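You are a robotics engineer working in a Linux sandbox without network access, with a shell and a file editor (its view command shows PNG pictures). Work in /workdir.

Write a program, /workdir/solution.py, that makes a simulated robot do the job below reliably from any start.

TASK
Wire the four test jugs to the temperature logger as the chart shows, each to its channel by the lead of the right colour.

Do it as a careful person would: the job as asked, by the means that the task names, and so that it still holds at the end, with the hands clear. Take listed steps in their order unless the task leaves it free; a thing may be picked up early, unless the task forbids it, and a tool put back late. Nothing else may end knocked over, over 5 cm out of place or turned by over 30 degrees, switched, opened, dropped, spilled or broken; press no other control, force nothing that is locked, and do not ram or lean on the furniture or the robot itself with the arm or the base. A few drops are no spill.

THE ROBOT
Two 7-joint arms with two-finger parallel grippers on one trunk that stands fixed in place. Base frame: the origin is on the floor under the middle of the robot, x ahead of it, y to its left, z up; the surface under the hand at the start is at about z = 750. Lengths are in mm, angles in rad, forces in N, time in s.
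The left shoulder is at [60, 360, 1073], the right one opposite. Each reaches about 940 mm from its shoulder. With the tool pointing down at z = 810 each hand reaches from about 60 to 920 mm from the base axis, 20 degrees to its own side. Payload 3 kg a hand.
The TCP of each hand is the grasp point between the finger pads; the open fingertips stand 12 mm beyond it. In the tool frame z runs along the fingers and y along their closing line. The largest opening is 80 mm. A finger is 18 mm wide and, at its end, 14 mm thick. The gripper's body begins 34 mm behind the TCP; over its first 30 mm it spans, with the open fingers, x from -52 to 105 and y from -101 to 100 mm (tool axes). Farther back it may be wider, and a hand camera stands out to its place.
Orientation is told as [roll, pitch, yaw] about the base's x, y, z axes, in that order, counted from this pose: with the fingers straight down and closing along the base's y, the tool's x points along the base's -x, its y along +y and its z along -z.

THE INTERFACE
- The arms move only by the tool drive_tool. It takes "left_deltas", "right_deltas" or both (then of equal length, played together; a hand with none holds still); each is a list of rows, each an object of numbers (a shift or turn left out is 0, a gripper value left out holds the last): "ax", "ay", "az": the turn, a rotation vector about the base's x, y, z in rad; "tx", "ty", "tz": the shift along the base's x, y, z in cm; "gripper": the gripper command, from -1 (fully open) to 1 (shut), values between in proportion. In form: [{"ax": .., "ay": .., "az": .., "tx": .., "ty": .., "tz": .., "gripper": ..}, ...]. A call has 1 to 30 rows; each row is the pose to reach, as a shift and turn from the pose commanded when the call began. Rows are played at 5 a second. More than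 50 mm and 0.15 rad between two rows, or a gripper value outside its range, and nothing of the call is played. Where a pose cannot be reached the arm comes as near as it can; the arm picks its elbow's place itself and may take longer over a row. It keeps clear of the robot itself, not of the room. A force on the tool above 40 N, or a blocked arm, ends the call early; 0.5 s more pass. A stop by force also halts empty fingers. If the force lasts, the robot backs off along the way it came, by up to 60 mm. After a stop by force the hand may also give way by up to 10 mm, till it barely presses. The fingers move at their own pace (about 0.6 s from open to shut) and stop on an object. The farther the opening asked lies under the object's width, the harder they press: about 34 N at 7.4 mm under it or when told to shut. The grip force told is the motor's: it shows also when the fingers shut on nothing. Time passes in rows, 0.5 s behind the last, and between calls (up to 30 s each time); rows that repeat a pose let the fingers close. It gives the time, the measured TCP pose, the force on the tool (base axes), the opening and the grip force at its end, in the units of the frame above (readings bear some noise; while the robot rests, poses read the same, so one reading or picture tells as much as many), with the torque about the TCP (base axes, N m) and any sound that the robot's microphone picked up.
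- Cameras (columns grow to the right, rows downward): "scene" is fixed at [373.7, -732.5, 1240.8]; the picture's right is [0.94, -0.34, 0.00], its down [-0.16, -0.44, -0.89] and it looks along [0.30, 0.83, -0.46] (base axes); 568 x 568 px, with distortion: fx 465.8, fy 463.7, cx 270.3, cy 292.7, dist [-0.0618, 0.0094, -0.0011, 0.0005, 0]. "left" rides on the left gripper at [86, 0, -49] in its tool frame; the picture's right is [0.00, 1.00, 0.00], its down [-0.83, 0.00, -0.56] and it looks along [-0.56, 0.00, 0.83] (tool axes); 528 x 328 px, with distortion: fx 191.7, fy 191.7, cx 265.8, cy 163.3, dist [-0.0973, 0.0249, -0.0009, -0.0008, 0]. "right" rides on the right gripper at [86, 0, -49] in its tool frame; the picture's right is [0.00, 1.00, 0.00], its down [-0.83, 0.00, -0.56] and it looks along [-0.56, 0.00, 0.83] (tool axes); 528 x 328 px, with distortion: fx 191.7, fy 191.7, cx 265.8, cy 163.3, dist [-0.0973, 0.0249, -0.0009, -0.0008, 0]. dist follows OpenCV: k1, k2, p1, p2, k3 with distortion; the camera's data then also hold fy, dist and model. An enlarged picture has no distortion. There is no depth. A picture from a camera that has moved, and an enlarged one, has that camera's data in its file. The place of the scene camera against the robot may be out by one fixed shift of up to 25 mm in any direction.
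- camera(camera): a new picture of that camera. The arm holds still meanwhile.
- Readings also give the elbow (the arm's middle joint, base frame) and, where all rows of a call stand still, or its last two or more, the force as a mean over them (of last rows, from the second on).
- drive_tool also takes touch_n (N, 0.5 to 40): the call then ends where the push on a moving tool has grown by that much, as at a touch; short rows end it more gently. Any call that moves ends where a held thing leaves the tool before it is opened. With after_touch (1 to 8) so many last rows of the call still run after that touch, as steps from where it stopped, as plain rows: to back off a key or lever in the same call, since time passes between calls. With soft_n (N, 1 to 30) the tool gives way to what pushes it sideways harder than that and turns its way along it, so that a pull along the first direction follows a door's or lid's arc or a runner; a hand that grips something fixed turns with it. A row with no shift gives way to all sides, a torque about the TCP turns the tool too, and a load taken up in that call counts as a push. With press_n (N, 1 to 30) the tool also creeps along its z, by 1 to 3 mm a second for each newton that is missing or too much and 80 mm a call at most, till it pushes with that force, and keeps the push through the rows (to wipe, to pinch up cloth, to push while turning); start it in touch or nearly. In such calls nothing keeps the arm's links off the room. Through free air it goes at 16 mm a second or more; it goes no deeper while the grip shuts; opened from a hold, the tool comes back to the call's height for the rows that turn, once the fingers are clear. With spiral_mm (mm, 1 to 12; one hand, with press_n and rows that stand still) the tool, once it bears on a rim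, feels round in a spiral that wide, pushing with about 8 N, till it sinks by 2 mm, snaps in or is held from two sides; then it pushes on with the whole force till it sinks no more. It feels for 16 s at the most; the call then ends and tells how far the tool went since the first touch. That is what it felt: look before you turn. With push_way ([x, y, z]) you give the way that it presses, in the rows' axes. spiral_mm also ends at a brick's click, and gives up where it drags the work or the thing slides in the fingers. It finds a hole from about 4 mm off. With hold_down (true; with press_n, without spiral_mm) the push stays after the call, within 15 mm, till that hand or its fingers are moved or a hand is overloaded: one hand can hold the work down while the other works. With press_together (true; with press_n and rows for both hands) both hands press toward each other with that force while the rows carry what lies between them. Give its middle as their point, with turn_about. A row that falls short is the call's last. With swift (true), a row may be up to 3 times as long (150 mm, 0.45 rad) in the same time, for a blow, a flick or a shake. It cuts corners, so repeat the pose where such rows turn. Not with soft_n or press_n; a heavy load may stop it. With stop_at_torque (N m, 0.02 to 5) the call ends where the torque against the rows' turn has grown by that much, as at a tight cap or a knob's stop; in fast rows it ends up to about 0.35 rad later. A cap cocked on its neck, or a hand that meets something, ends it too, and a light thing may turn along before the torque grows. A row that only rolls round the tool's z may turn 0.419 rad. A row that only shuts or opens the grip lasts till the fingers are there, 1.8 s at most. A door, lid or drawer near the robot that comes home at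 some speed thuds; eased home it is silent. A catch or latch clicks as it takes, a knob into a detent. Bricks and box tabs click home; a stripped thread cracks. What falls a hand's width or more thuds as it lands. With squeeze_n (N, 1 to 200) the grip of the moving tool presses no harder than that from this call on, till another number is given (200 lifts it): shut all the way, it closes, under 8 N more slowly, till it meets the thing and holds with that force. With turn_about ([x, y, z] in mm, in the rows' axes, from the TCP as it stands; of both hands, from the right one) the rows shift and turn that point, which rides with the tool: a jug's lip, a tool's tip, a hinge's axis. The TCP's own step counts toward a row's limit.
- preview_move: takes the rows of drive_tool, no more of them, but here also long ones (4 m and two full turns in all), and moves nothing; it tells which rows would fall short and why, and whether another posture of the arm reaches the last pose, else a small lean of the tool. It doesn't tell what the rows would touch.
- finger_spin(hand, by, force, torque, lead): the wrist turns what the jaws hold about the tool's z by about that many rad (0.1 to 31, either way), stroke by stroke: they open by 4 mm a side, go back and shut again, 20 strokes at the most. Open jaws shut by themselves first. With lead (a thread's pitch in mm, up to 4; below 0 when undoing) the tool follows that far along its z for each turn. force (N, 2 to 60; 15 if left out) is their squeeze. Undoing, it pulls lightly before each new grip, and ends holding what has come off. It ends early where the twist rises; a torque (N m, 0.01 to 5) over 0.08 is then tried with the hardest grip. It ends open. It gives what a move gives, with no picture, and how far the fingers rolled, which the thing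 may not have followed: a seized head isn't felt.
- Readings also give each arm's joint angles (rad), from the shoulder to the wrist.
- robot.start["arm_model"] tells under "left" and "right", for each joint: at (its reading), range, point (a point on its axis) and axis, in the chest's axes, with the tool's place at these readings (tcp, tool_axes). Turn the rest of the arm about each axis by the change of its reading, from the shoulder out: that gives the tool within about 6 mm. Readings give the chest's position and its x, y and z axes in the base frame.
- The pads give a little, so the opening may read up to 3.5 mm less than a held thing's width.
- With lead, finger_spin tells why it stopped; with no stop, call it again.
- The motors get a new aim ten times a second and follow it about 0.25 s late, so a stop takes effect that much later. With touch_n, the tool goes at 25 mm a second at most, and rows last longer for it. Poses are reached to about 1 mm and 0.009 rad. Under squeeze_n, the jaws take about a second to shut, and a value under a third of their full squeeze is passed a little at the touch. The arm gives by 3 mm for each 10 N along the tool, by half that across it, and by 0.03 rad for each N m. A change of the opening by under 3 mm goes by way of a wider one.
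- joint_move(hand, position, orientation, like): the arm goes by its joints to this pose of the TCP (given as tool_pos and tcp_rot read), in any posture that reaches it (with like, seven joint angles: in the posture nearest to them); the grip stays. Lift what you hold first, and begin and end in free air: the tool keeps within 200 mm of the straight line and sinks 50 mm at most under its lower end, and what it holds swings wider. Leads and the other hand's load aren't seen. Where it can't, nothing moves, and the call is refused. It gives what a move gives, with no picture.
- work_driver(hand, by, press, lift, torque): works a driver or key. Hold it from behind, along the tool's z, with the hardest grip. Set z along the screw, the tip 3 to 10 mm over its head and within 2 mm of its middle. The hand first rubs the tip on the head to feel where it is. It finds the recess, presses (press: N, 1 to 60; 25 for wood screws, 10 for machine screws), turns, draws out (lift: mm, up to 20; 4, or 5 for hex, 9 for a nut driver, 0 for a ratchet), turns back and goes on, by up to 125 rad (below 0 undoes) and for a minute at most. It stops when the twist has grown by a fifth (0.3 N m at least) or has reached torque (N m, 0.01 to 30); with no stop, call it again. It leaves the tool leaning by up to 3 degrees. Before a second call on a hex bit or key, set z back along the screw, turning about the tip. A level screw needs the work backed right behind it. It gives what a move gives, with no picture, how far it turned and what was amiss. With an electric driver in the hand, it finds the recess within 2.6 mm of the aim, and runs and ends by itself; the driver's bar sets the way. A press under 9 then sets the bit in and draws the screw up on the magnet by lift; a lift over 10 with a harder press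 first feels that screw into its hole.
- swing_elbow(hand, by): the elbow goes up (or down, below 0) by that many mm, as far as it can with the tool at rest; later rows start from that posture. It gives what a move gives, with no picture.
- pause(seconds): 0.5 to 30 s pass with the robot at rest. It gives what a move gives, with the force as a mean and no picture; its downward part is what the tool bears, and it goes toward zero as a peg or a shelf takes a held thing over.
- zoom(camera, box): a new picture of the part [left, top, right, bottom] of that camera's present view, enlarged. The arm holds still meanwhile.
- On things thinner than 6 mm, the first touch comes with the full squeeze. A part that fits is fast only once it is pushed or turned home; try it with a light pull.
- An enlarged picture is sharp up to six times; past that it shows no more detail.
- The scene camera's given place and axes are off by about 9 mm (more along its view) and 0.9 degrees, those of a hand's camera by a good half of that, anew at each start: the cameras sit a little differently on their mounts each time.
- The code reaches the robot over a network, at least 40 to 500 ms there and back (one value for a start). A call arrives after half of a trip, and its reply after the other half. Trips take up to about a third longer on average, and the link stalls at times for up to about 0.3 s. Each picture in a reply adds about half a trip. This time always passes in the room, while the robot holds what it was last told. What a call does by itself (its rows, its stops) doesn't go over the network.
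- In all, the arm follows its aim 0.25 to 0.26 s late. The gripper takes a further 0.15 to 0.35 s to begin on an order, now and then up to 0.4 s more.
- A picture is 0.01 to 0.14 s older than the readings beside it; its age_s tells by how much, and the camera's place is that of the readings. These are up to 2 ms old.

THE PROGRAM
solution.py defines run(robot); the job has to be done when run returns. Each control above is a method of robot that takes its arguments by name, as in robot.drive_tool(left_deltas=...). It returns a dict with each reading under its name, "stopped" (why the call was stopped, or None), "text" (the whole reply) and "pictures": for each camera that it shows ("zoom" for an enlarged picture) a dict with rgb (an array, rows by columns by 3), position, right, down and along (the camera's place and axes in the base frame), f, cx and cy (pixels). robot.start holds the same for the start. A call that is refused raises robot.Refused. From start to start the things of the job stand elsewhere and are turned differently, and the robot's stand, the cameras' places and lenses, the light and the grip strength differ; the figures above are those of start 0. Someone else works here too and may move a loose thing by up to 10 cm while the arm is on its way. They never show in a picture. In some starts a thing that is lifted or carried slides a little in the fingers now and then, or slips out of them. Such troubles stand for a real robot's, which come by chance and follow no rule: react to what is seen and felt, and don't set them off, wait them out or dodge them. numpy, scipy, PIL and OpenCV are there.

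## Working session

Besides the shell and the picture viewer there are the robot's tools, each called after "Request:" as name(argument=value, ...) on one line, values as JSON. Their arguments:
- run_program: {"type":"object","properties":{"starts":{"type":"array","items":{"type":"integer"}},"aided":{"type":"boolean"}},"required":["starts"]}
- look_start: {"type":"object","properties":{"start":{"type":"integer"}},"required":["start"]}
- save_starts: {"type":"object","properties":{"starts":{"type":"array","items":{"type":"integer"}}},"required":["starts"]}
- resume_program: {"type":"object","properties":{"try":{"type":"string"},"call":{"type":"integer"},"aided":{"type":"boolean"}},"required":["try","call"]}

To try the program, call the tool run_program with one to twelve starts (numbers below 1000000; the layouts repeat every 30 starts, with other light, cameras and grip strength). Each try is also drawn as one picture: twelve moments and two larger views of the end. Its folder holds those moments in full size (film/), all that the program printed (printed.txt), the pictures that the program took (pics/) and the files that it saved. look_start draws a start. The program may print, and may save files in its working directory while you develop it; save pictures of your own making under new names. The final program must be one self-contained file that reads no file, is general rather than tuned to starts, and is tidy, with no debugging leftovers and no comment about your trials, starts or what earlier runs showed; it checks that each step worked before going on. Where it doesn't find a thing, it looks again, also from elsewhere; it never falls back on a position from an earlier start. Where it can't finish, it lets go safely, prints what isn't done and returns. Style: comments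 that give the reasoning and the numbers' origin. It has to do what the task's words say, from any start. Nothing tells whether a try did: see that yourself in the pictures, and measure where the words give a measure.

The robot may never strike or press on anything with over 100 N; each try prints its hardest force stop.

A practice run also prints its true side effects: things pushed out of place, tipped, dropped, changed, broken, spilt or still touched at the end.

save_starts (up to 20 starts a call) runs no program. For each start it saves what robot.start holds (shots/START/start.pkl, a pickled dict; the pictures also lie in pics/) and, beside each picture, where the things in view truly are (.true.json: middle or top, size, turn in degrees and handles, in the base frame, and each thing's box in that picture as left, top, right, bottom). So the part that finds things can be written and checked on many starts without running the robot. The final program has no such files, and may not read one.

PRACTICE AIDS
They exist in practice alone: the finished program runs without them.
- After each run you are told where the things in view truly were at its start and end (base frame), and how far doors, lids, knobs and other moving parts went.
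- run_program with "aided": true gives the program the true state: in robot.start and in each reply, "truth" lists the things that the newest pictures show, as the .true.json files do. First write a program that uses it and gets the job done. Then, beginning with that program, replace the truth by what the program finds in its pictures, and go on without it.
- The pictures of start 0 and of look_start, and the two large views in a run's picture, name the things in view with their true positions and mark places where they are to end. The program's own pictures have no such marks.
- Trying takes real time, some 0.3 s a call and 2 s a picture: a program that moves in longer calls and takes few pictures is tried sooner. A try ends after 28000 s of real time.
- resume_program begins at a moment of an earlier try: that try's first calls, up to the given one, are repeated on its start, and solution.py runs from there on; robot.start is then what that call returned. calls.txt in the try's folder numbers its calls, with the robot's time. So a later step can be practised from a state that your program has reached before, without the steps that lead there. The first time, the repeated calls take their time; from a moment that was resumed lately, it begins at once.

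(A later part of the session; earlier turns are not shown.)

Request:
run_program(starts=[3612,3613,3614,3615,3616,3617,3618,3619,3620,3621,3622,3623])

```text
start 3612: the program ran to its end; ended at 860 s after 492 calls; force stops 1, the hardest at 40 N; side effects: none; picture: runs/033_start3612/film.png
truly, at the start (base frame, mm): yellow lead middle [501.0, 121.0, 754.0]; yellow plug middle [509.0, 395.0, 757.0], turned -179.0 degrees; yellow plug middle [515.0, -154.0, 757.0], turned -174.0 degrees; white lead middle [624.0, 75.0, 753.0]; white plug middle [635.0, 352.0, 757.0], turned -176.0 degrees; white plug middle [614.0, -201.0, 757.0], turned 176.0 degrees; red lead middle [515.0, -17.0, 755.0]; red plug middle [489.0, 258.0, 757.0], turned 179.0 degrees; red plug middle [543.0, -292.0, 757.0], turned -177.0 degrees; blue lead middle [578.0, 153.0, 753.0]; blue plug middle [589.0, 430.0, 757.0], turned 178.0 degrees; blue plug middle [565.0, -124.0, 757.0], turned 177.0 degrees; large steel spring middle [555.0, -470.0, 766.0], turned -90.0 degrees
truly, at the end (base frame, mm): yellow lead middle [582.0, 233.0, 857.0]; yellow plug middle [687.0, 400.0, 967.0], turned -117.0 degrees; yellow plug middle [687.0, 125.0, 793.0], turned 91.0 degrees; white lead middle [571.0, 243.0, 829.0]; white plug middle [687.0, 285.0, 967.0], turned -90.0 degrees; white plug middle [687.0, 175.0, 793.0], turned -94.0 degrees; red lead middle [566.0, 15.0, 855.0]; red plug middle [687.0, 25.0, 793.0], turned 90.0 degrees; red plug middle [687.0, -85.0, 967.0], turned -90.0 degrees; blue lead middle [575.0, -78.0, 836.0]; blue plug middle [687.0, 75.0, 793.0], turned 98.0 degrees; blue plug middle [687.0, -200.0, 967.0], turned 103.0 degrees; large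 steel spring middle [555.0, -470.0, 766.0], turned -90.0 degrees; white pump bellows middle [545.0, -550.0, 770.0], turned -90.0 degrees; marker pen middle [925.0, -340.0, 759.0], turned -70.0 degrees
The blue plug for channel 3: the fingers did not close on the plug.
The blue plug for channel 3: the fingers did not close on the plug.
The yellow lead is in channel 2.
The yellow lead is in jug A.
The white lead is in channel 1.
The white lead is in jug B.
The red lead is in channel 4.
The red lead is in jug C.
The blue lead is in channel 3.
The blue lead is in jug D.

start 3613: the program ran to its end; ended at 746 s after 482 calls; force stops 0; side effects: none; picture: runs/033_start3613/film.png
truly, at the start (base frame, mm): yellow lead middle [524.0, -47.0, 754.0]; yellow plug middle [485.0, 227.0, 757.0], turned -172.0 degrees; yellow plug middle [559.0, -322.0, 757.0], turned -173.0 degrees; white lead middle [537.0, -51.0, 753.0]; white plug middle [582.0, 223.0, 757.0], turned 168.0 degrees; white plug middle [490.0, -324.0, 757.0], turned 169.0 degrees; red lead middle [425.0, 18.0, 753.0]; red plug middle [419.0, 295.0, 757.0], turned -178.0 degrees; red plug middle [430.0, -259.0, 757.0], turned -180.0 degrees; blue lead middle [575.0, 123.0, 753.0]; blue plug middle [559.0, 399.0, 757.0], turned -176.0 degrees; blue plug middle [589.0, -154.0, 757.0], turned -178.0 degrees
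truly, at the end (base frame, mm): yellow lead middle [522.0, 225.0, 840.0]; yellow plug middle [637.0, 350.0, 967.0], turned 93.0 degrees; yellow plug middle [637.0, 75.0, 793.0], turned 119.0 degrees; white lead middle [519.0, 183.0, 829.0]; white plug middle [637.0, 235.0, 967.0], turned 91.0 degrees; white plug middle [637.0, 125.0, 793.0], turned 92.0 degrees; red lead middle [510.0, -107.0, 832.0]; red plug middle [637.0, -25.0, 793.0], turned 99.0 degrees; red plug middle [637.0, -135.0, 967.0], turned -93.0 degrees; blue lead middle [558.0, -101.0, 836.0]; blue plug middle [637.0, 25.0, 793.0], turned 92.0 degrees; blue plug middle [637.0, -250.0, 967.0], turned 91.0 degrees; large steel spring middle [505.0, -520.0, 766.0], turned -90.0 degrees; white pump bellows middle [495.0, -600.0, 770.0], turned -90.0 degrees; marker pen middle [875.0, -390.0, 759.0], turned -70.0 degrees
The yellow lead is in channel 2.
The yellow lead is in jug A.
The white lead is in channel 1.
The white lead is in jug B.
The red lead is in channel 4.
The red lead is in jug C.
The blue lead is in channel 3.
The blue lead is in jug D.

start 3614: the program ran to its end; ended at 770 s after 474 calls; force stops 0; side effects: none; picture: runs/033_start3614/film.png
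truly, at the start (base frame, mm): yellow lead middle [603.0, -101.0, 753.0]; yellow plug middle [588.0, 167.0, 757.0], turned 167.0 degrees; yellow plug middle [653.0, -370.0, 757.0], turned -174.0 degrees; white lead middle [661.0, 42.0, 753.0]; white plug middle [660.0, 319.0, 757.0], turned -174.0 degrees; white plug middle [660.0, -235.0, 757.0], turned 178.0 degrees; red lead middle [510.0, -103.0, 753.0]; red plug middle [508.0, 174.0, 757.0], turned -179.0 degrees; red plug middle [511.0, -380.0, 757.0], turned 180.0 degrees; blue lead middle [584.0, 22.0, 754.0]; blue plug middle [602.0, 297.0, 757.0], turned -178.0 degrees; blue plug middle [600.0, -244.0, 757.0], turned -157.0 degrees; large steel spring middle [605.0, -570.0, 766.0], turned -90.0 degrees
truly, at the end (base frame, mm): yellow lead middle [631.0, 177.0, 832.0]; yellow plug middle [737.0, 300.0, 967.0], turned 97.0 degrees; yellow plug middle [737.0, 25.0, 793.0], turned 98.0 degrees; white lead middle [643.0, 97.0, 828.0]; white plug middle [737.0, 185.0, 967.0], turned -90.0 degrees; white plug middle [737.0, 75.0, 793.0], turned -152.0 degrees; red lead middle [615.0, -160.0, 829.0]; red plug middle [737.0, -75.0, 793.0], turned 90.0 degrees; red plug middle [737.0, -185.0, 967.0], turned -92.0 degrees; blue lead middle [620.0, -175.0, 841.0]; blue plug middle [737.0, -25.0, 793.0], turned 93.0 degrees; blue plug middle [737.0, -300.0, 967.0], turned -95.0 degrees; large steel spring middle [605.0, -570.0, 766.0], turned -90.0 degrees; white pump bellows middle [595.0, -650.0, 770.0], turned -90.0 degrees; marker pen middle [975.0, -440.0, 759.0], turned -70.0 degrees
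The yellow lead is in channel 2.
The yellow lead is in jug A.
The white lead is in channel 1.
The white lead is in jug B.
The red lead is in channel 4.
The red lead is in jug C.
The blue lead is in channel 3.
The blue lead is in jug D.

start 3615: the program ran to its end; ended at 631 s after 437 calls; force stops 0; side effects: none; picture: runs/033_start3615/film.png
truly, at the start (base frame, mm): yellow lead middle [569.0, -9.0, 753.0]; yellow plug middle [569.0, 267.0, 757.0], turned -180.0 degrees; yellow plug middle [566.0, -286.0, 757.0], turned 179.0 degrees; white lead middle [660.0, 63.0, 754.0]; white plug middle [649.0, 339.0, 757.0], turned -179.0 degrees; white plug middle [717.0, -206.0, 766.0], turned -171.0 degrees; red lead middle [516.0, 34.0, 753.0]; red plug middle [529.0, 311.0, 757.0], turned 178.0 degrees; red plug middle [502.0, -243.0, 757.0], turned 176.0 degrees; blue lead middle [690.0, -43.0, 753.0]; blue plug middle [680.0, 226.0, 757.0], turned 18.0 degrees; blue plug middle [642.0, -310.0, 757.0], turned -1.0 degrees
truly, at the end (base frame, mm): yellow lead middle [615.0, 166.0, 852.0]; yellow plug middle [737.0, 300.0, 967.0], turned 94.0 degrees; yellow plug middle [737.0, 25.0, 793.0], turned -98.0 degrees; white lead middle [631.0, 90.0, 835.0]; white plug middle [737.0, 185.0, 967.0], turned 134.0 degrees; white plug middle [737.0, 75.0, 793.0], turned 96.0 degrees; red lead middle [602.0, -151.0, 843.0]; red plug middle [737.0, -75.0, 793.0], turned 92.0 degrees; red plug middle [737.0, -185.0, 967.0], turned -91.0 degrees; blue lead middle [644.0, -139.0, 841.0]; blue plug middle [737.0, -25.0, 793.0], turned -92.0 degrees; blue plug middle [737.0, -300.0, 967.0], turned -91.0 degrees; large steel spring middle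 [605.0, -570.0, 766.0], turned -90.0 degrees; white pump bellows middle [595.0, -650.0, 770.0], turned -90.0 degrees
The yellow lead is in channel 2.
The yellow lead is in jug A.
The white lead is in channel 1.
The white lead is in jug B.
The red lead is in channel 4.
The red lead is in jug C.
The blue lead is in channel 3.
The blue lead is in jug D.

start 3616: the program ran to its end; ended at 811 s after 476 calls; force stops 0; side effects: none; picture: runs/033_start3616/film.png
truly, at the start (base frame, mm): yellow lead middle [529.0, -108.0, 753.0]; yellow plug middle [525.0, 169.0, 757.0], turned -179.0 degrees; yellow plug middle [531.0, -385.0, 757.0], turned 180.0 degrees; white lead middle [624.0, -85.0, 753.0]; white plug middle [612.0, 191.0, 757.0], turned -171.0 degrees; white plug middle [636.0, -362.0, 757.0], turned -180.0 degrees; red lead middle [477.0, -162.0, 753.0]; red plug middle [475.0, 115.0, 757.0], turned -179.0 degrees; red plug middle [477.0, -439.0, 757.0], turned 179.0 degrees; blue lead middle [574.0, 29.0, 753.0]; blue plug middle [562.0, 306.0, 757.0], turned -177.0 degrees; blue plug middle [583.0, -248.0, 757.0], turned -179.0 degrees
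truly, at the end (base frame, mm): yellow lead middle [570.0, 125.0, 842.0]; yellow plug middle [687.0, 250.0, 967.0], turned 97.0 degrees; yellow plug middle [687.0, -25.0, 793.0], turned 136.0 degrees; white lead middle [584.0, 63.0, 827.0]; white plug middle [687.0, 135.0, 967.0], turned -91.0 degrees; white plug middle [687.0, 25.0, 793.0], turned 92.0 degrees; red lead middle [556.0, -207.0, 838.0]; red plug middle [687.0, -125.0, 793.0], turned 92.0 degrees; red plug middle [687.0, -235.0, 967.0], turned -89.0 degrees; blue lead middle [579.0, -221.0, 833.0]; blue plug middle [687.0, -75.0, 793.0], turned -93.0 degrees; blue plug middle [687.0, -350.0, 967.0], turned -90.0 degrees; large steel spring middle [555.0, -620.0, 766.0], turned -90.0 degrees; white pump bellows middle [545.0, -700.0, 770.0], turned -90.0 degrees; marker pen middle [925.0, -490.0, 759.0], turned -70.0 degrees
The yellow lead is in channel 2.
The yellow lead is in jug A.
The white lead is in channel 1.
The white lead is in jug B.
The red lead is in channel 4.
The red lead is in jug C.
The blue lead is in channel 3.
The blue lead is in jug D.

start 3617: the program ran to its end; ended at 999 s after 517 calls; force stops 0; side effects: none; picture: runs/033_start3617/film.png
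truly, at the start (base frame, mm): yellow lead middle [572.0, 13.0, 753.0]; yellow plug middle [574.0, 290.0, 757.0], turned 174.0 degrees; yellow plug middle [559.0, -263.0, 757.0], turned 178.0 degrees; white lead middle [653.0, 15.0, 753.0]; white plug middle [650.0, 292.0, 757.0], turned -7.0 degrees; white plug middle [656.0, -262.0, 757.0], turned 9.0 degrees; red lead middle [576.0, 102.0, 754.0]; red plug middle [593.0, 357.0, 757.0], turned 23.0 degrees; red plug middle [538.0, -163.0, 757.0], turned 176.0 degrees; blue lead middle [638.0, -138.0, 753.0]; blue plug middle [630.0, 139.0, 757.0], turned -178.0 degrees; blue plug middle [644.0, -415.0, 757.0], turned -179.0 degrees
truly, at the end (base frame, mm): yellow lead middle [623.0, 177.0, 838.0]; yellow plug middle [737.0, 300.0, 967.0], turned 95.0 degrees; yellow plug middle [737.0, 25.0, 793.0], turned -131.0 degrees; white lead middle [617.0, 151.0, 827.0]; white plug middle [737.0, 185.0, 967.0], turned 90.0 degrees; white plug middle [737.0, 75.0, 793.0], turned 92.0 degrees; red lead middle [619.0, -145.0, 829.0]; red plug middle [737.0, -75.0, 793.0], turned -92.0 degrees; red plug middle [737.0, -185.0, 967.0], turned -90.0 degrees; blue lead middle [628.0, -177.0, 833.0]; blue plug middle [737.0, -25.0, 793.0], turned -92.0 degrees; blue plug middle [737.0, -300.0, 967.0], turned -93.0 degrees; large steel spring middle [605.0, -570.0, 766.0], turned -90.0 degrees; marker pen middle [975.0, -440.0, 759.0], turned -70.0 degrees; white pump bellows middle [595.0, -650.0, 770.0], turned -90.0 degrees
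The white plug for channel 1: stopped in row 5 (right hand): the held thing left the tool; the commanded pose is now the measured one.
The yellow lead is in channel 2.
The yellow lead is in jug A.
The white lead is in channel 1.
The white lead is in jug B.
The red lead is in channel 4.
The red lead is in jug C.
The blue lead is in channel 3.
The blue lead is in jug D.

start 3618: the program ran to its end; ended at 749 s after 479 calls; force stops 0; side effects: none; picture: runs/033_start3618/film.png
truly, at the start (base frame, mm): yellow lead middle [492.0, 72.0, 755.0]; yellow plug middle [484.0, 347.0, 757.0], turned 0.0 degrees; yellow plug middle [511.0, -203.0, 757.0], turned 3.0 degrees; white lead middle [563.0, -47.0, 753.0]; white plug middle [576.0, 230.0, 757.0], turned -177.0 degrees; white plug middle [549.0, -323.0, 757.0], turned 175.0 degrees; red lead middle [417.0, 33.0, 753.0]; red plug middle [416.0, 310.0, 757.0], turned -179.0 degrees; red plug middle [416.0, -244.0, 757.0], turned 179.0 degrees; blue lead middle [490.0, -96.0, 753.0]; blue plug middle [518.0, 177.0, 758.0], turned -84.0 degrees; blue plug middle [466.0, -371.0, 758.0], turned 139.0 degrees; large steel spring middle [505.0, -620.0, 766.0], turned -90.0 degrees
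truly, at the end (base frame, mm): yellow lead middle [528.0, 87.0, 859.0]; yellow plug middle [637.0, 250.0, 967.0], turned 92.0 degrees; yellow plug middle [637.0, -25.0, 793.0], turned 93.0 degrees; white lead middle [524.0, 74.0, 830.0]; white plug middle [637.0, 135.0, 967.0], turned -96.0 degrees; white plug middle [637.0, 25.0, 793.0], turned -91.0 degrees; red lead middle [502.0, -186.0, 850.0]; red plug middle [637.0, -125.0, 793.0], turned -92.0 degrees; red plug middle [637.0, -235.0, 967.0], turned -91.0 degrees; blue lead middle [539.0, -180.0, 854.0]; blue plug middle [637.0, -75.0, 793.0], turned 90.0 degrees; blue plug middle [637.0, -350.0, 967.0], turned -91.0 degrees; large steel spring middle [505.0, -620.0, 766.0], turned -90.0 degrees; marker pen middle [875.0, -490.0, 759.0], turned -70.0 degrees; white pump bellows middle [495.0, -700.0, 770.0], turned -90.0 degrees
The yellow lead is in channel 2.
The yellow lead is in jug A.
The white lead is in channel 1.
The white lead is in jug B.
The red lead is in channel 4.
The red lead is in jug C.
The blue lead is in channel 3.
The blue lead is in jug D.

start 3619: the program ran to its end; ended at 766 s after 512 calls; force stops 0; side effects: none; picture: runs/033_start3619/film.png
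truly, at the start (base frame, mm): yellow lead middle [476.0, -53.0, 753.0]; yellow plug middle [473.0, 223.0, 757.0], turned -179.0 degrees; yellow plug middle [477.0, -330.0, 757.0], turned 180.0 degrees; white lead middle [591.0, -64.0, 753.0]; white plug middle [592.0, 213.0, 757.0], turned -174.0 degrees; white plug middle [588.0, -341.0, 757.0], turned 178.0 degrees; red lead middle [429.0, 3.0, 753.0]; red plug middle [426.0, 280.0, 757.0], turned -179.0 degrees; red plug middle [431.0, -274.0, 757.0], turned 180.0 degrees; blue lead middle [499.0, 52.0, 753.0]; blue plug middle [507.0, 329.0, 757.0], turned 179.0 degrees; blue plug middle [488.0, -225.0, 757.0], turned 177.0 degrees; large steel spring middle [505.0, -570.0, 766.0], turned -90.0 degrees
truly, at the end (base frame, mm): yellow lead middle [520.0, 174.0, 846.0]; yellow plug middle [637.0, 300.0, 967.0], turned 89.0 degrees; yellow plug middle [637.0, 25.0, 793.0], turned -90.0 degrees; white lead middle [542.0, 101.0, 828.0]; white plug middle [637.0, 185.0, 967.0], turned -91.0 degrees; white plug middle [637.0, 75.0, 793.0], turned 95.0 degrees; red lead middle [517.0, -161.0, 828.0]; red plug middle [637.0, -75.0, 793.0], turned -115.0 degrees; red plug middle [637.0, -185.0, 967.0], turned -95.0 degrees; blue lead middle [523.0, -166.0, 842.0]; blue plug middle [637.0, -25.0, 793.0], turned 138.0 degrees; blue plug middle [637.0, -300.0, 967.0], turned -91.0 degrees; large steel spring middle [505.0, -570.0, 766.0], turned -90.0 degrees; white pump bellows middle [495.0, -650.0, 770.0], turned -90.0 degrees; marker pen middle [875.0, -440.0, 759.0], turned -70.0 degrees
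The yellow lead is in channel 2.
The yellow lead is in jug A.
The white lead is in channel 1.
The white lead is in jug B.
The red lead is in channel 4.
The red lead is in jug C.
The blue lead is in channel 3.
The blue lead is in jug D.

start 3620: the program ran to its end; ended at 660 s after 461 calls; force stops 0; side effects: none; picture: runs/033_start3620/film.png
truly, at the start (base frame, mm): yellow lead middle [485.0, -171.0, 753.0]; yellow plug middle [457.0, 105.0, 757.0], turned -174.0 degrees; yellow plug middle [511.0, -446.0, 757.0], turned -175.0 degrees; white lead middle [577.0, 13.0, 753.0]; white plug middle [581.0, 289.0, 757.0], turned -175.0 degrees; white plug middle [572.0, -264.0, 757.0], turned 177.0 degrees; red lead middle [406.0, -109.0, 753.0]; red plug middle [400.0, 168.0, 757.0], turned -178.0 degrees; red plug middle [409.0, -385.0, 757.0], turned -180.0 degrees; blue lead middle [529.0, 18.0, 753.0]; blue plug middle [541.0, 294.0, 757.0], turned 178.0 degrees; blue plug middle [516.0, -259.0, 757.0], turned 177.0 degrees
truly, at the end (base frame, mm): yellow lead middle [539.0, 92.0, 840.0]; yellow plug middle [637.0, 250.0, 967.0], turned 94.0 degrees; yellow plug middle [637.0, -25.0, 793.0], turned -111.0 degrees; white lead middle [543.0, 49.0, 832.0]; white plug middle [637.0, 135.0, 967.0], turned -90.0 degrees; white plug middle [637.0, 25.0, 793.0], turned 92.0 degrees; red lead middle [496.0, -195.0, 856.0]; red plug middle [637.0, -125.0, 793.0], turned 91.0 degrees; red plug middle [637.0, -235.0, 967.0], turned -92.0 degrees; blue lead middle [542.0, -184.0, 846.0]; blue plug middle [637.0, -75.0, 793.0], turned -101.0 degrees; blue plug middle [637.0, -350.0, 967.0], turned -102.0 degrees; large steel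 spring middle [505.0, -620.0, 766.0], turned -90.0 degrees; white pump bellows middle [495.0, -700.0, 770.0], turned -90.0 degrees; marker pen middle [875.0, -490.0, 759.0], turned -70.0 degrees
The yellow lead is in channel 2.
The yellow lead is in jug A.
The white lead is in channel 1.
The white lead is in jug B.
The red lead is in channel 4.
The red lead is in jug C.
The blue lead is in channel 3.
The blue lead is in jug D.

start 3621: the program ran to its end; ended at 797 s after 453 calls; force stops 0; side effects: none; picture: runs/033_start3621/film.png
truly, at the start (base frame, mm): yellow lead middle [676.0, -102.0, 753.0]; yellow plug middle [681.0, 175.0, 757.0], turned 179.0 degrees; yellow plug middle [668.0, -379.0, 757.0], turned 178.0 degrees; white lead middle [663.0, 44.0, 753.0]; white plug middle [667.0, 321.0, 757.0], turned -174.0 degrees; white plug middle [658.0, -233.0, 757.0], turned 177.0 degrees; red lead middle [531.0, -67.0, 753.0]; red plug middle [548.0, 210.0, 757.0], turned 177.0 degrees; red plug middle [511.0, -343.0, 757.0], turned 175.0 degrees; blue lead middle [587.0, -82.0, 753.0]; blue plug middle [615.0, 194.0, 757.0], turned 175.0 degrees; blue plug middle [557.0, -357.0, 757.0], turned 173.0 degrees
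truly, at the end (base frame, mm): yellow lead middle [626.0, 175.0, 840.0]; yellow plug middle [737.0, 300.0, 967.0], turned 89.0 degrees; yellow plug middle [737.0, 25.0, 793.0], turned -92.0 degrees; white lead middle [615.0, 117.0, 832.0]; white plug middle [737.0, 185.0, 967.0], turned 90.0 degrees; white plug middle [737.0, 75.0, 793.0], turned -92.0 degrees; red lead middle [615.0, -161.0, 829.0]; red plug middle [737.0, -75.0, 793.0], turned 92.0 degrees; red plug middle [737.0, -185.0, 967.0], turned -91.0 degrees; blue lead middle [619.0, -174.0, 843.0]; blue plug middle [737.0, -25.0, 793.0], turned 137.0 degrees; blue plug middle [737.0, -300.0, 967.0], turned -92.0 degrees; large steel spring middle [605.0, -570.0, 766.0], turned -90.0 degrees; white pump bellows middle [595.0, -650.0, 770.0], turned -90.0 degrees; marker pen middle [975.0, -440.0, 759.0], turned -70.0 degrees
The yellow lead is in channel 2.
The yellow lead is in jug A.
The white lead is in channel 1.
The white lead is in jug B.
The red lead is in channel 4.
The red lead is in jug C.
The blue lead is in channel 3.
The blue lead is in jug D.

start 3622: the program ran to its end; ended at 875 s after 598 calls; force stops 1, the hardest at 40 N; side effects: none; picture: runs/033_start3622/film.png
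truly, at the start (base frame, mm): yellow lead middle [520.0, 10.0, 753.0]; yellow plug middle [527.0, 287.0, 757.0], turned 179.0 degrees; yellow plug middle [512.0, -266.0, 757.0], turned 178.0 degrees; white lead middle [631.0, -61.0, 753.0]; white plug middle [630.0, 216.0, 757.0], turned -174.0 degrees; white plug middle [631.0, -338.0, 757.0], turned 178.0 degrees; red lead middle [470.0, 26.0, 753.0]; red plug middle [462.0, 303.0, 757.0], turned -178.0 degrees; red plug middle [477.0, -251.0, 757.0], turned -179.0 degrees; blue lead middle [584.0, 89.0, 753.0]; blue plug middle [588.0, 366.0, 757.0], turned 180.0 degrees; blue plug middle [578.0, -188.0, 757.0], turned 178.0 degrees; large steel spring middle [555.0, -570.0, 766.0], turned -90.0 degrees
truly, at the end (base frame, mm): yellow lead middle [586.0, 127.0, 863.0]; yellow plug middle [687.0, 300.0, 967.0], turned 91.0 degrees; yellow plug middle [687.0, 25.0, 793.0], turned -134.0 degrees; white lead middle [575.0, 85.0, 849.0]; white plug middle [687.0, 185.0, 967.0], turned 89.0 degrees; white plug middle [687.0, 75.0, 793.0], turned -93.0 degrees; red lead middle [561.0, -99.0, 853.0]; red plug middle [687.0, -75.0, 793.0], turned 91.0 degrees; red plug middle [687.0, -185.0, 967.0], turned -92.0 degrees; blue lead middle [587.0, -129.0, 857.0]; blue plug middle [687.0, -25.0, 793.0], turned 92.0 degrees; blue plug middle [687.0, -300.0, 967.0], turned -90.0 degrees; large steel spring middle [555.0, -570.0, 766.0], turned -90.0 degrees; white pump bellows middle [545.0, -650.0, 770.0], turned -90.0 degrees; marker pen middle [925.0, -440.0, 759.0], turned -70.0 degrees
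The blue plug for channel 3: the fingers did not close on the plug.
The blue plug for channel 3: the fingers did not close on the plug.
The yellow lead is in channel 2.
The yellow lead is in jug A.
The white lead is in channel 1.
The white lead is in jug B.
The red lead is in channel 4.
The red lead is in jug C.
The blue lead is in channel 3.
The blue lead is in jug D.

start 3623: the program ran to its end; ended at 643 s after 450 calls; force stops 0; side effects: none; picture: runs/033_start3623/film.png
truly, at the start (base frame, mm): yellow lead middle [504.0, 73.0, 753.0]; yellow plug middle [478.0, 349.0, 757.0], turned -174.0 degrees; yellow plug middle [527.0, -203.0, 757.0], turned -176.0 degrees; white lead middle [622.0, -53.0, 753.0]; white plug middle [621.0, 224.0, 757.0], turned -174.0 degrees; white plug middle [621.0, -330.0, 757.0], turned 178.0 degrees; red lead middle [480.0, -86.0, 753.0]; red plug middle [478.0, 191.0, 757.0], turned -179.0 degrees; red plug middle [481.0, -363.0, 757.0], turned 180.0 degrees; blue lead middle [550.0, 11.0, 753.0]; blue plug middle [522.0, 287.0, 757.0], turned -174.0 degrees; blue plug middle [576.0, -264.0, 757.0], turned -175.0 degrees
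truly, at the end (base frame, mm): yellow lead middle [589.0, 91.0, 843.0]; yellow plug middle [687.0, 250.0, 967.0], turned 91.0 degrees; yellow plug middle [687.0, -25.0, 793.0], turned -92.0 degrees; white lead middle [588.0, 51.0, 835.0]; white plug middle [687.0, 135.0, 967.0], turned -90.0 degrees; white plug middle [687.0, 25.0, 793.0], turned 92.0 degrees; red lead middle [546.0, -194.0, 859.0]; red plug middle [687.0, -125.0, 793.0], turned 93.0 degrees; red plug middle [687.0, -235.0, 967.0], turned -91.0 degrees; blue lead middle [590.0, -183.0, 848.0]; blue plug middle [687.0, -75.0, 793.0], turned 105.0 degrees; blue plug middle [687.0, -350.0, 967.0], turned -99.0 degrees; large steel spring middle [555.0, -620.0, 766.0], turned -90.0 degrees; white pump bellows middle [545.0, -700.0, 770.0], turned -90.0 degrees; marker pen middle [925.0, -490.0, 759.0], turned -70.0 degrees
The yellow lead is in channel 2.
The yellow lead is in jug A.
The white lead is in channel 1.
The white lead is in jug B.
The red lead is in channel 4.
The red lead is in jug C.
The blue lead is in channel 3.
The blue lead is in jug D.
```

View /workdir/runs/033_start3622/film.png

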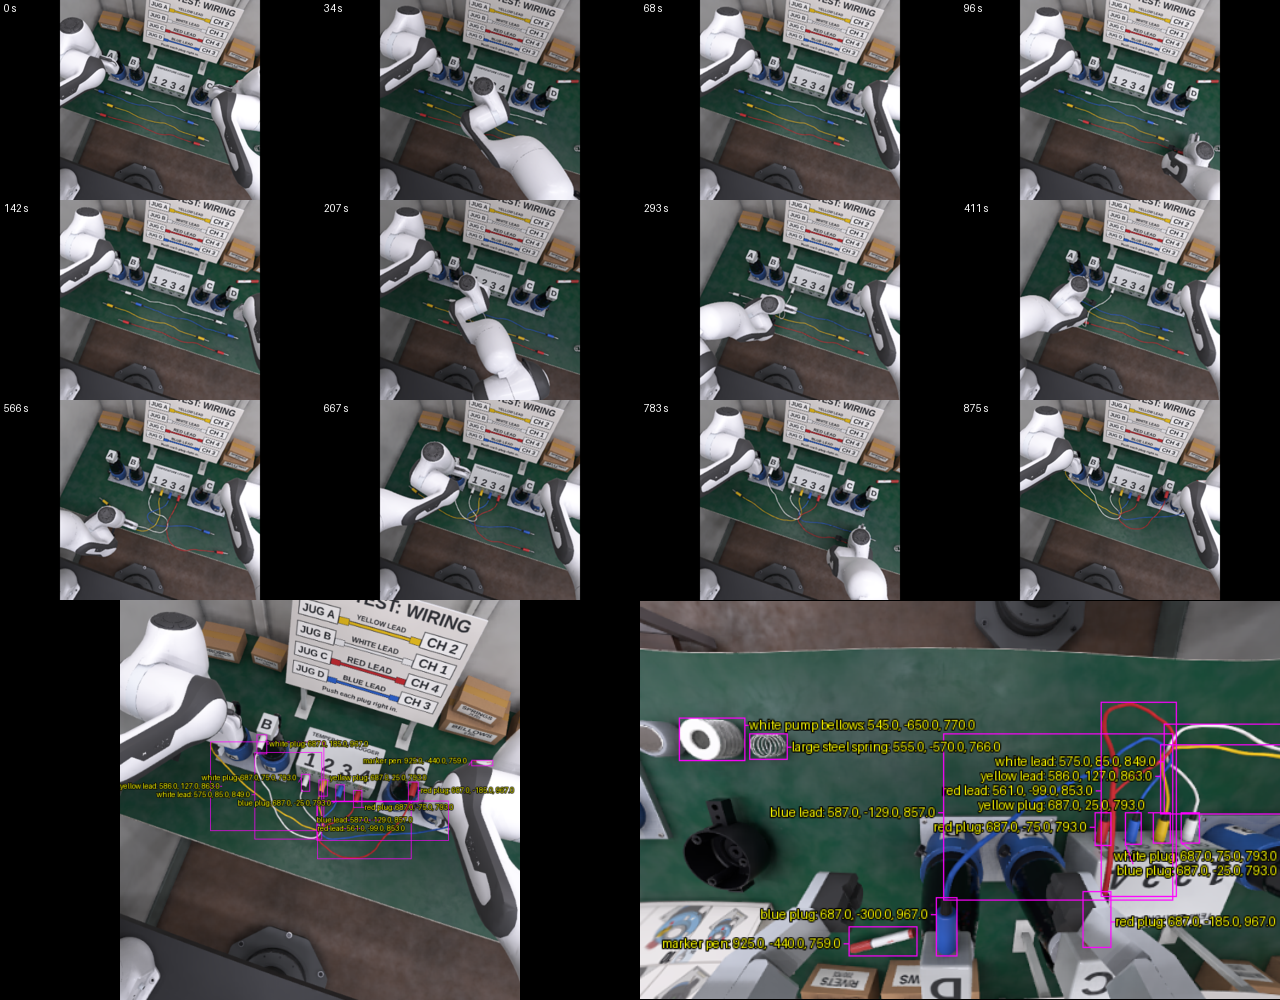

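```bash
cd /workdir && md5sum solution.py dev/final_v2.py && python -m py_compile solution.py && echo compiled
echo "--- file access / leftovers:"; grep -n -E "open\(|imread|imwrite|np\.load|np\.save|pickle|truth|dbg|DEV" solution.py
echo "--- imports:"; grep -n -E "^(import|from) " solution.py
echo "--- troubles printed in the 24 tries:"; grep -v "lead is in" runs/03[23]_start36*/printed.txt | cut -c1-170
echo "--- lines that report a plug in place:"; cat runs/03[23]_start36*/printed.txt | grep -c "lead is in"
```

```text
2d5d0329ad56dd49c2883588e59c44b9  solution.py
2d5d0329ad56dd49c2883588e59c44b9  dev/final_v2.py
compiled
--- file access / leftovers:
--- imports:
13:import collections
14:import contextlib
15:import itertools
17:import cv2
18:import numpy as np
19:from scipy import ndimage
20:from scipy.optimize import least_squares, linear_sum_assignment
21:from scipy.spatial.transform import Rotation
--- troubles printed in the 24 tries:
runs/032_start3606/printed.txt:The blue plug for jug D: the fingers did not close on the plug.
runs/032_start3607/printed.txt:The white plug for jug B: stopped in row 2 (left hand): the held thing left the tool; the commanded pose is now the measured one.
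runs/032_start3608/printed.txt:The yellow plug for jug A: stopped in row 8 (left hand): the held thing left the tool; the commanded pose is now the measured one.
runs/032_start3609/printed.txt:The red plug for channel 4: the plug slipped out of the fingers.
runs/032_start3609/printed.txt:The white plug for jug B: the plug slipped out of the fingers.
runs/032_start3611/printed.txt:The yellow plug for channel 2: the fingers did not close on the plug.
runs/033_start3612/printed.txt:The blue plug for channel 3: the fingers did not close on the plug.
runs/033_start3612/printed.txt:The blue plug for channel 3: the fingers did not close on the plug.
runs/033_start3617/printed.txt:The white plug for channel 1: stopped in row 5 (right hand): the held thing left the tool; the commanded pose is now the measured one.
runs/033_start3622/printed.txt:The blue plug for channel 3: the fingers did not close on the plug.
runs/033_start3622/printed.txt:The blue plug for channel 3: the fingers did not close on the plug.
--- lines that report a plug in place:
192
```

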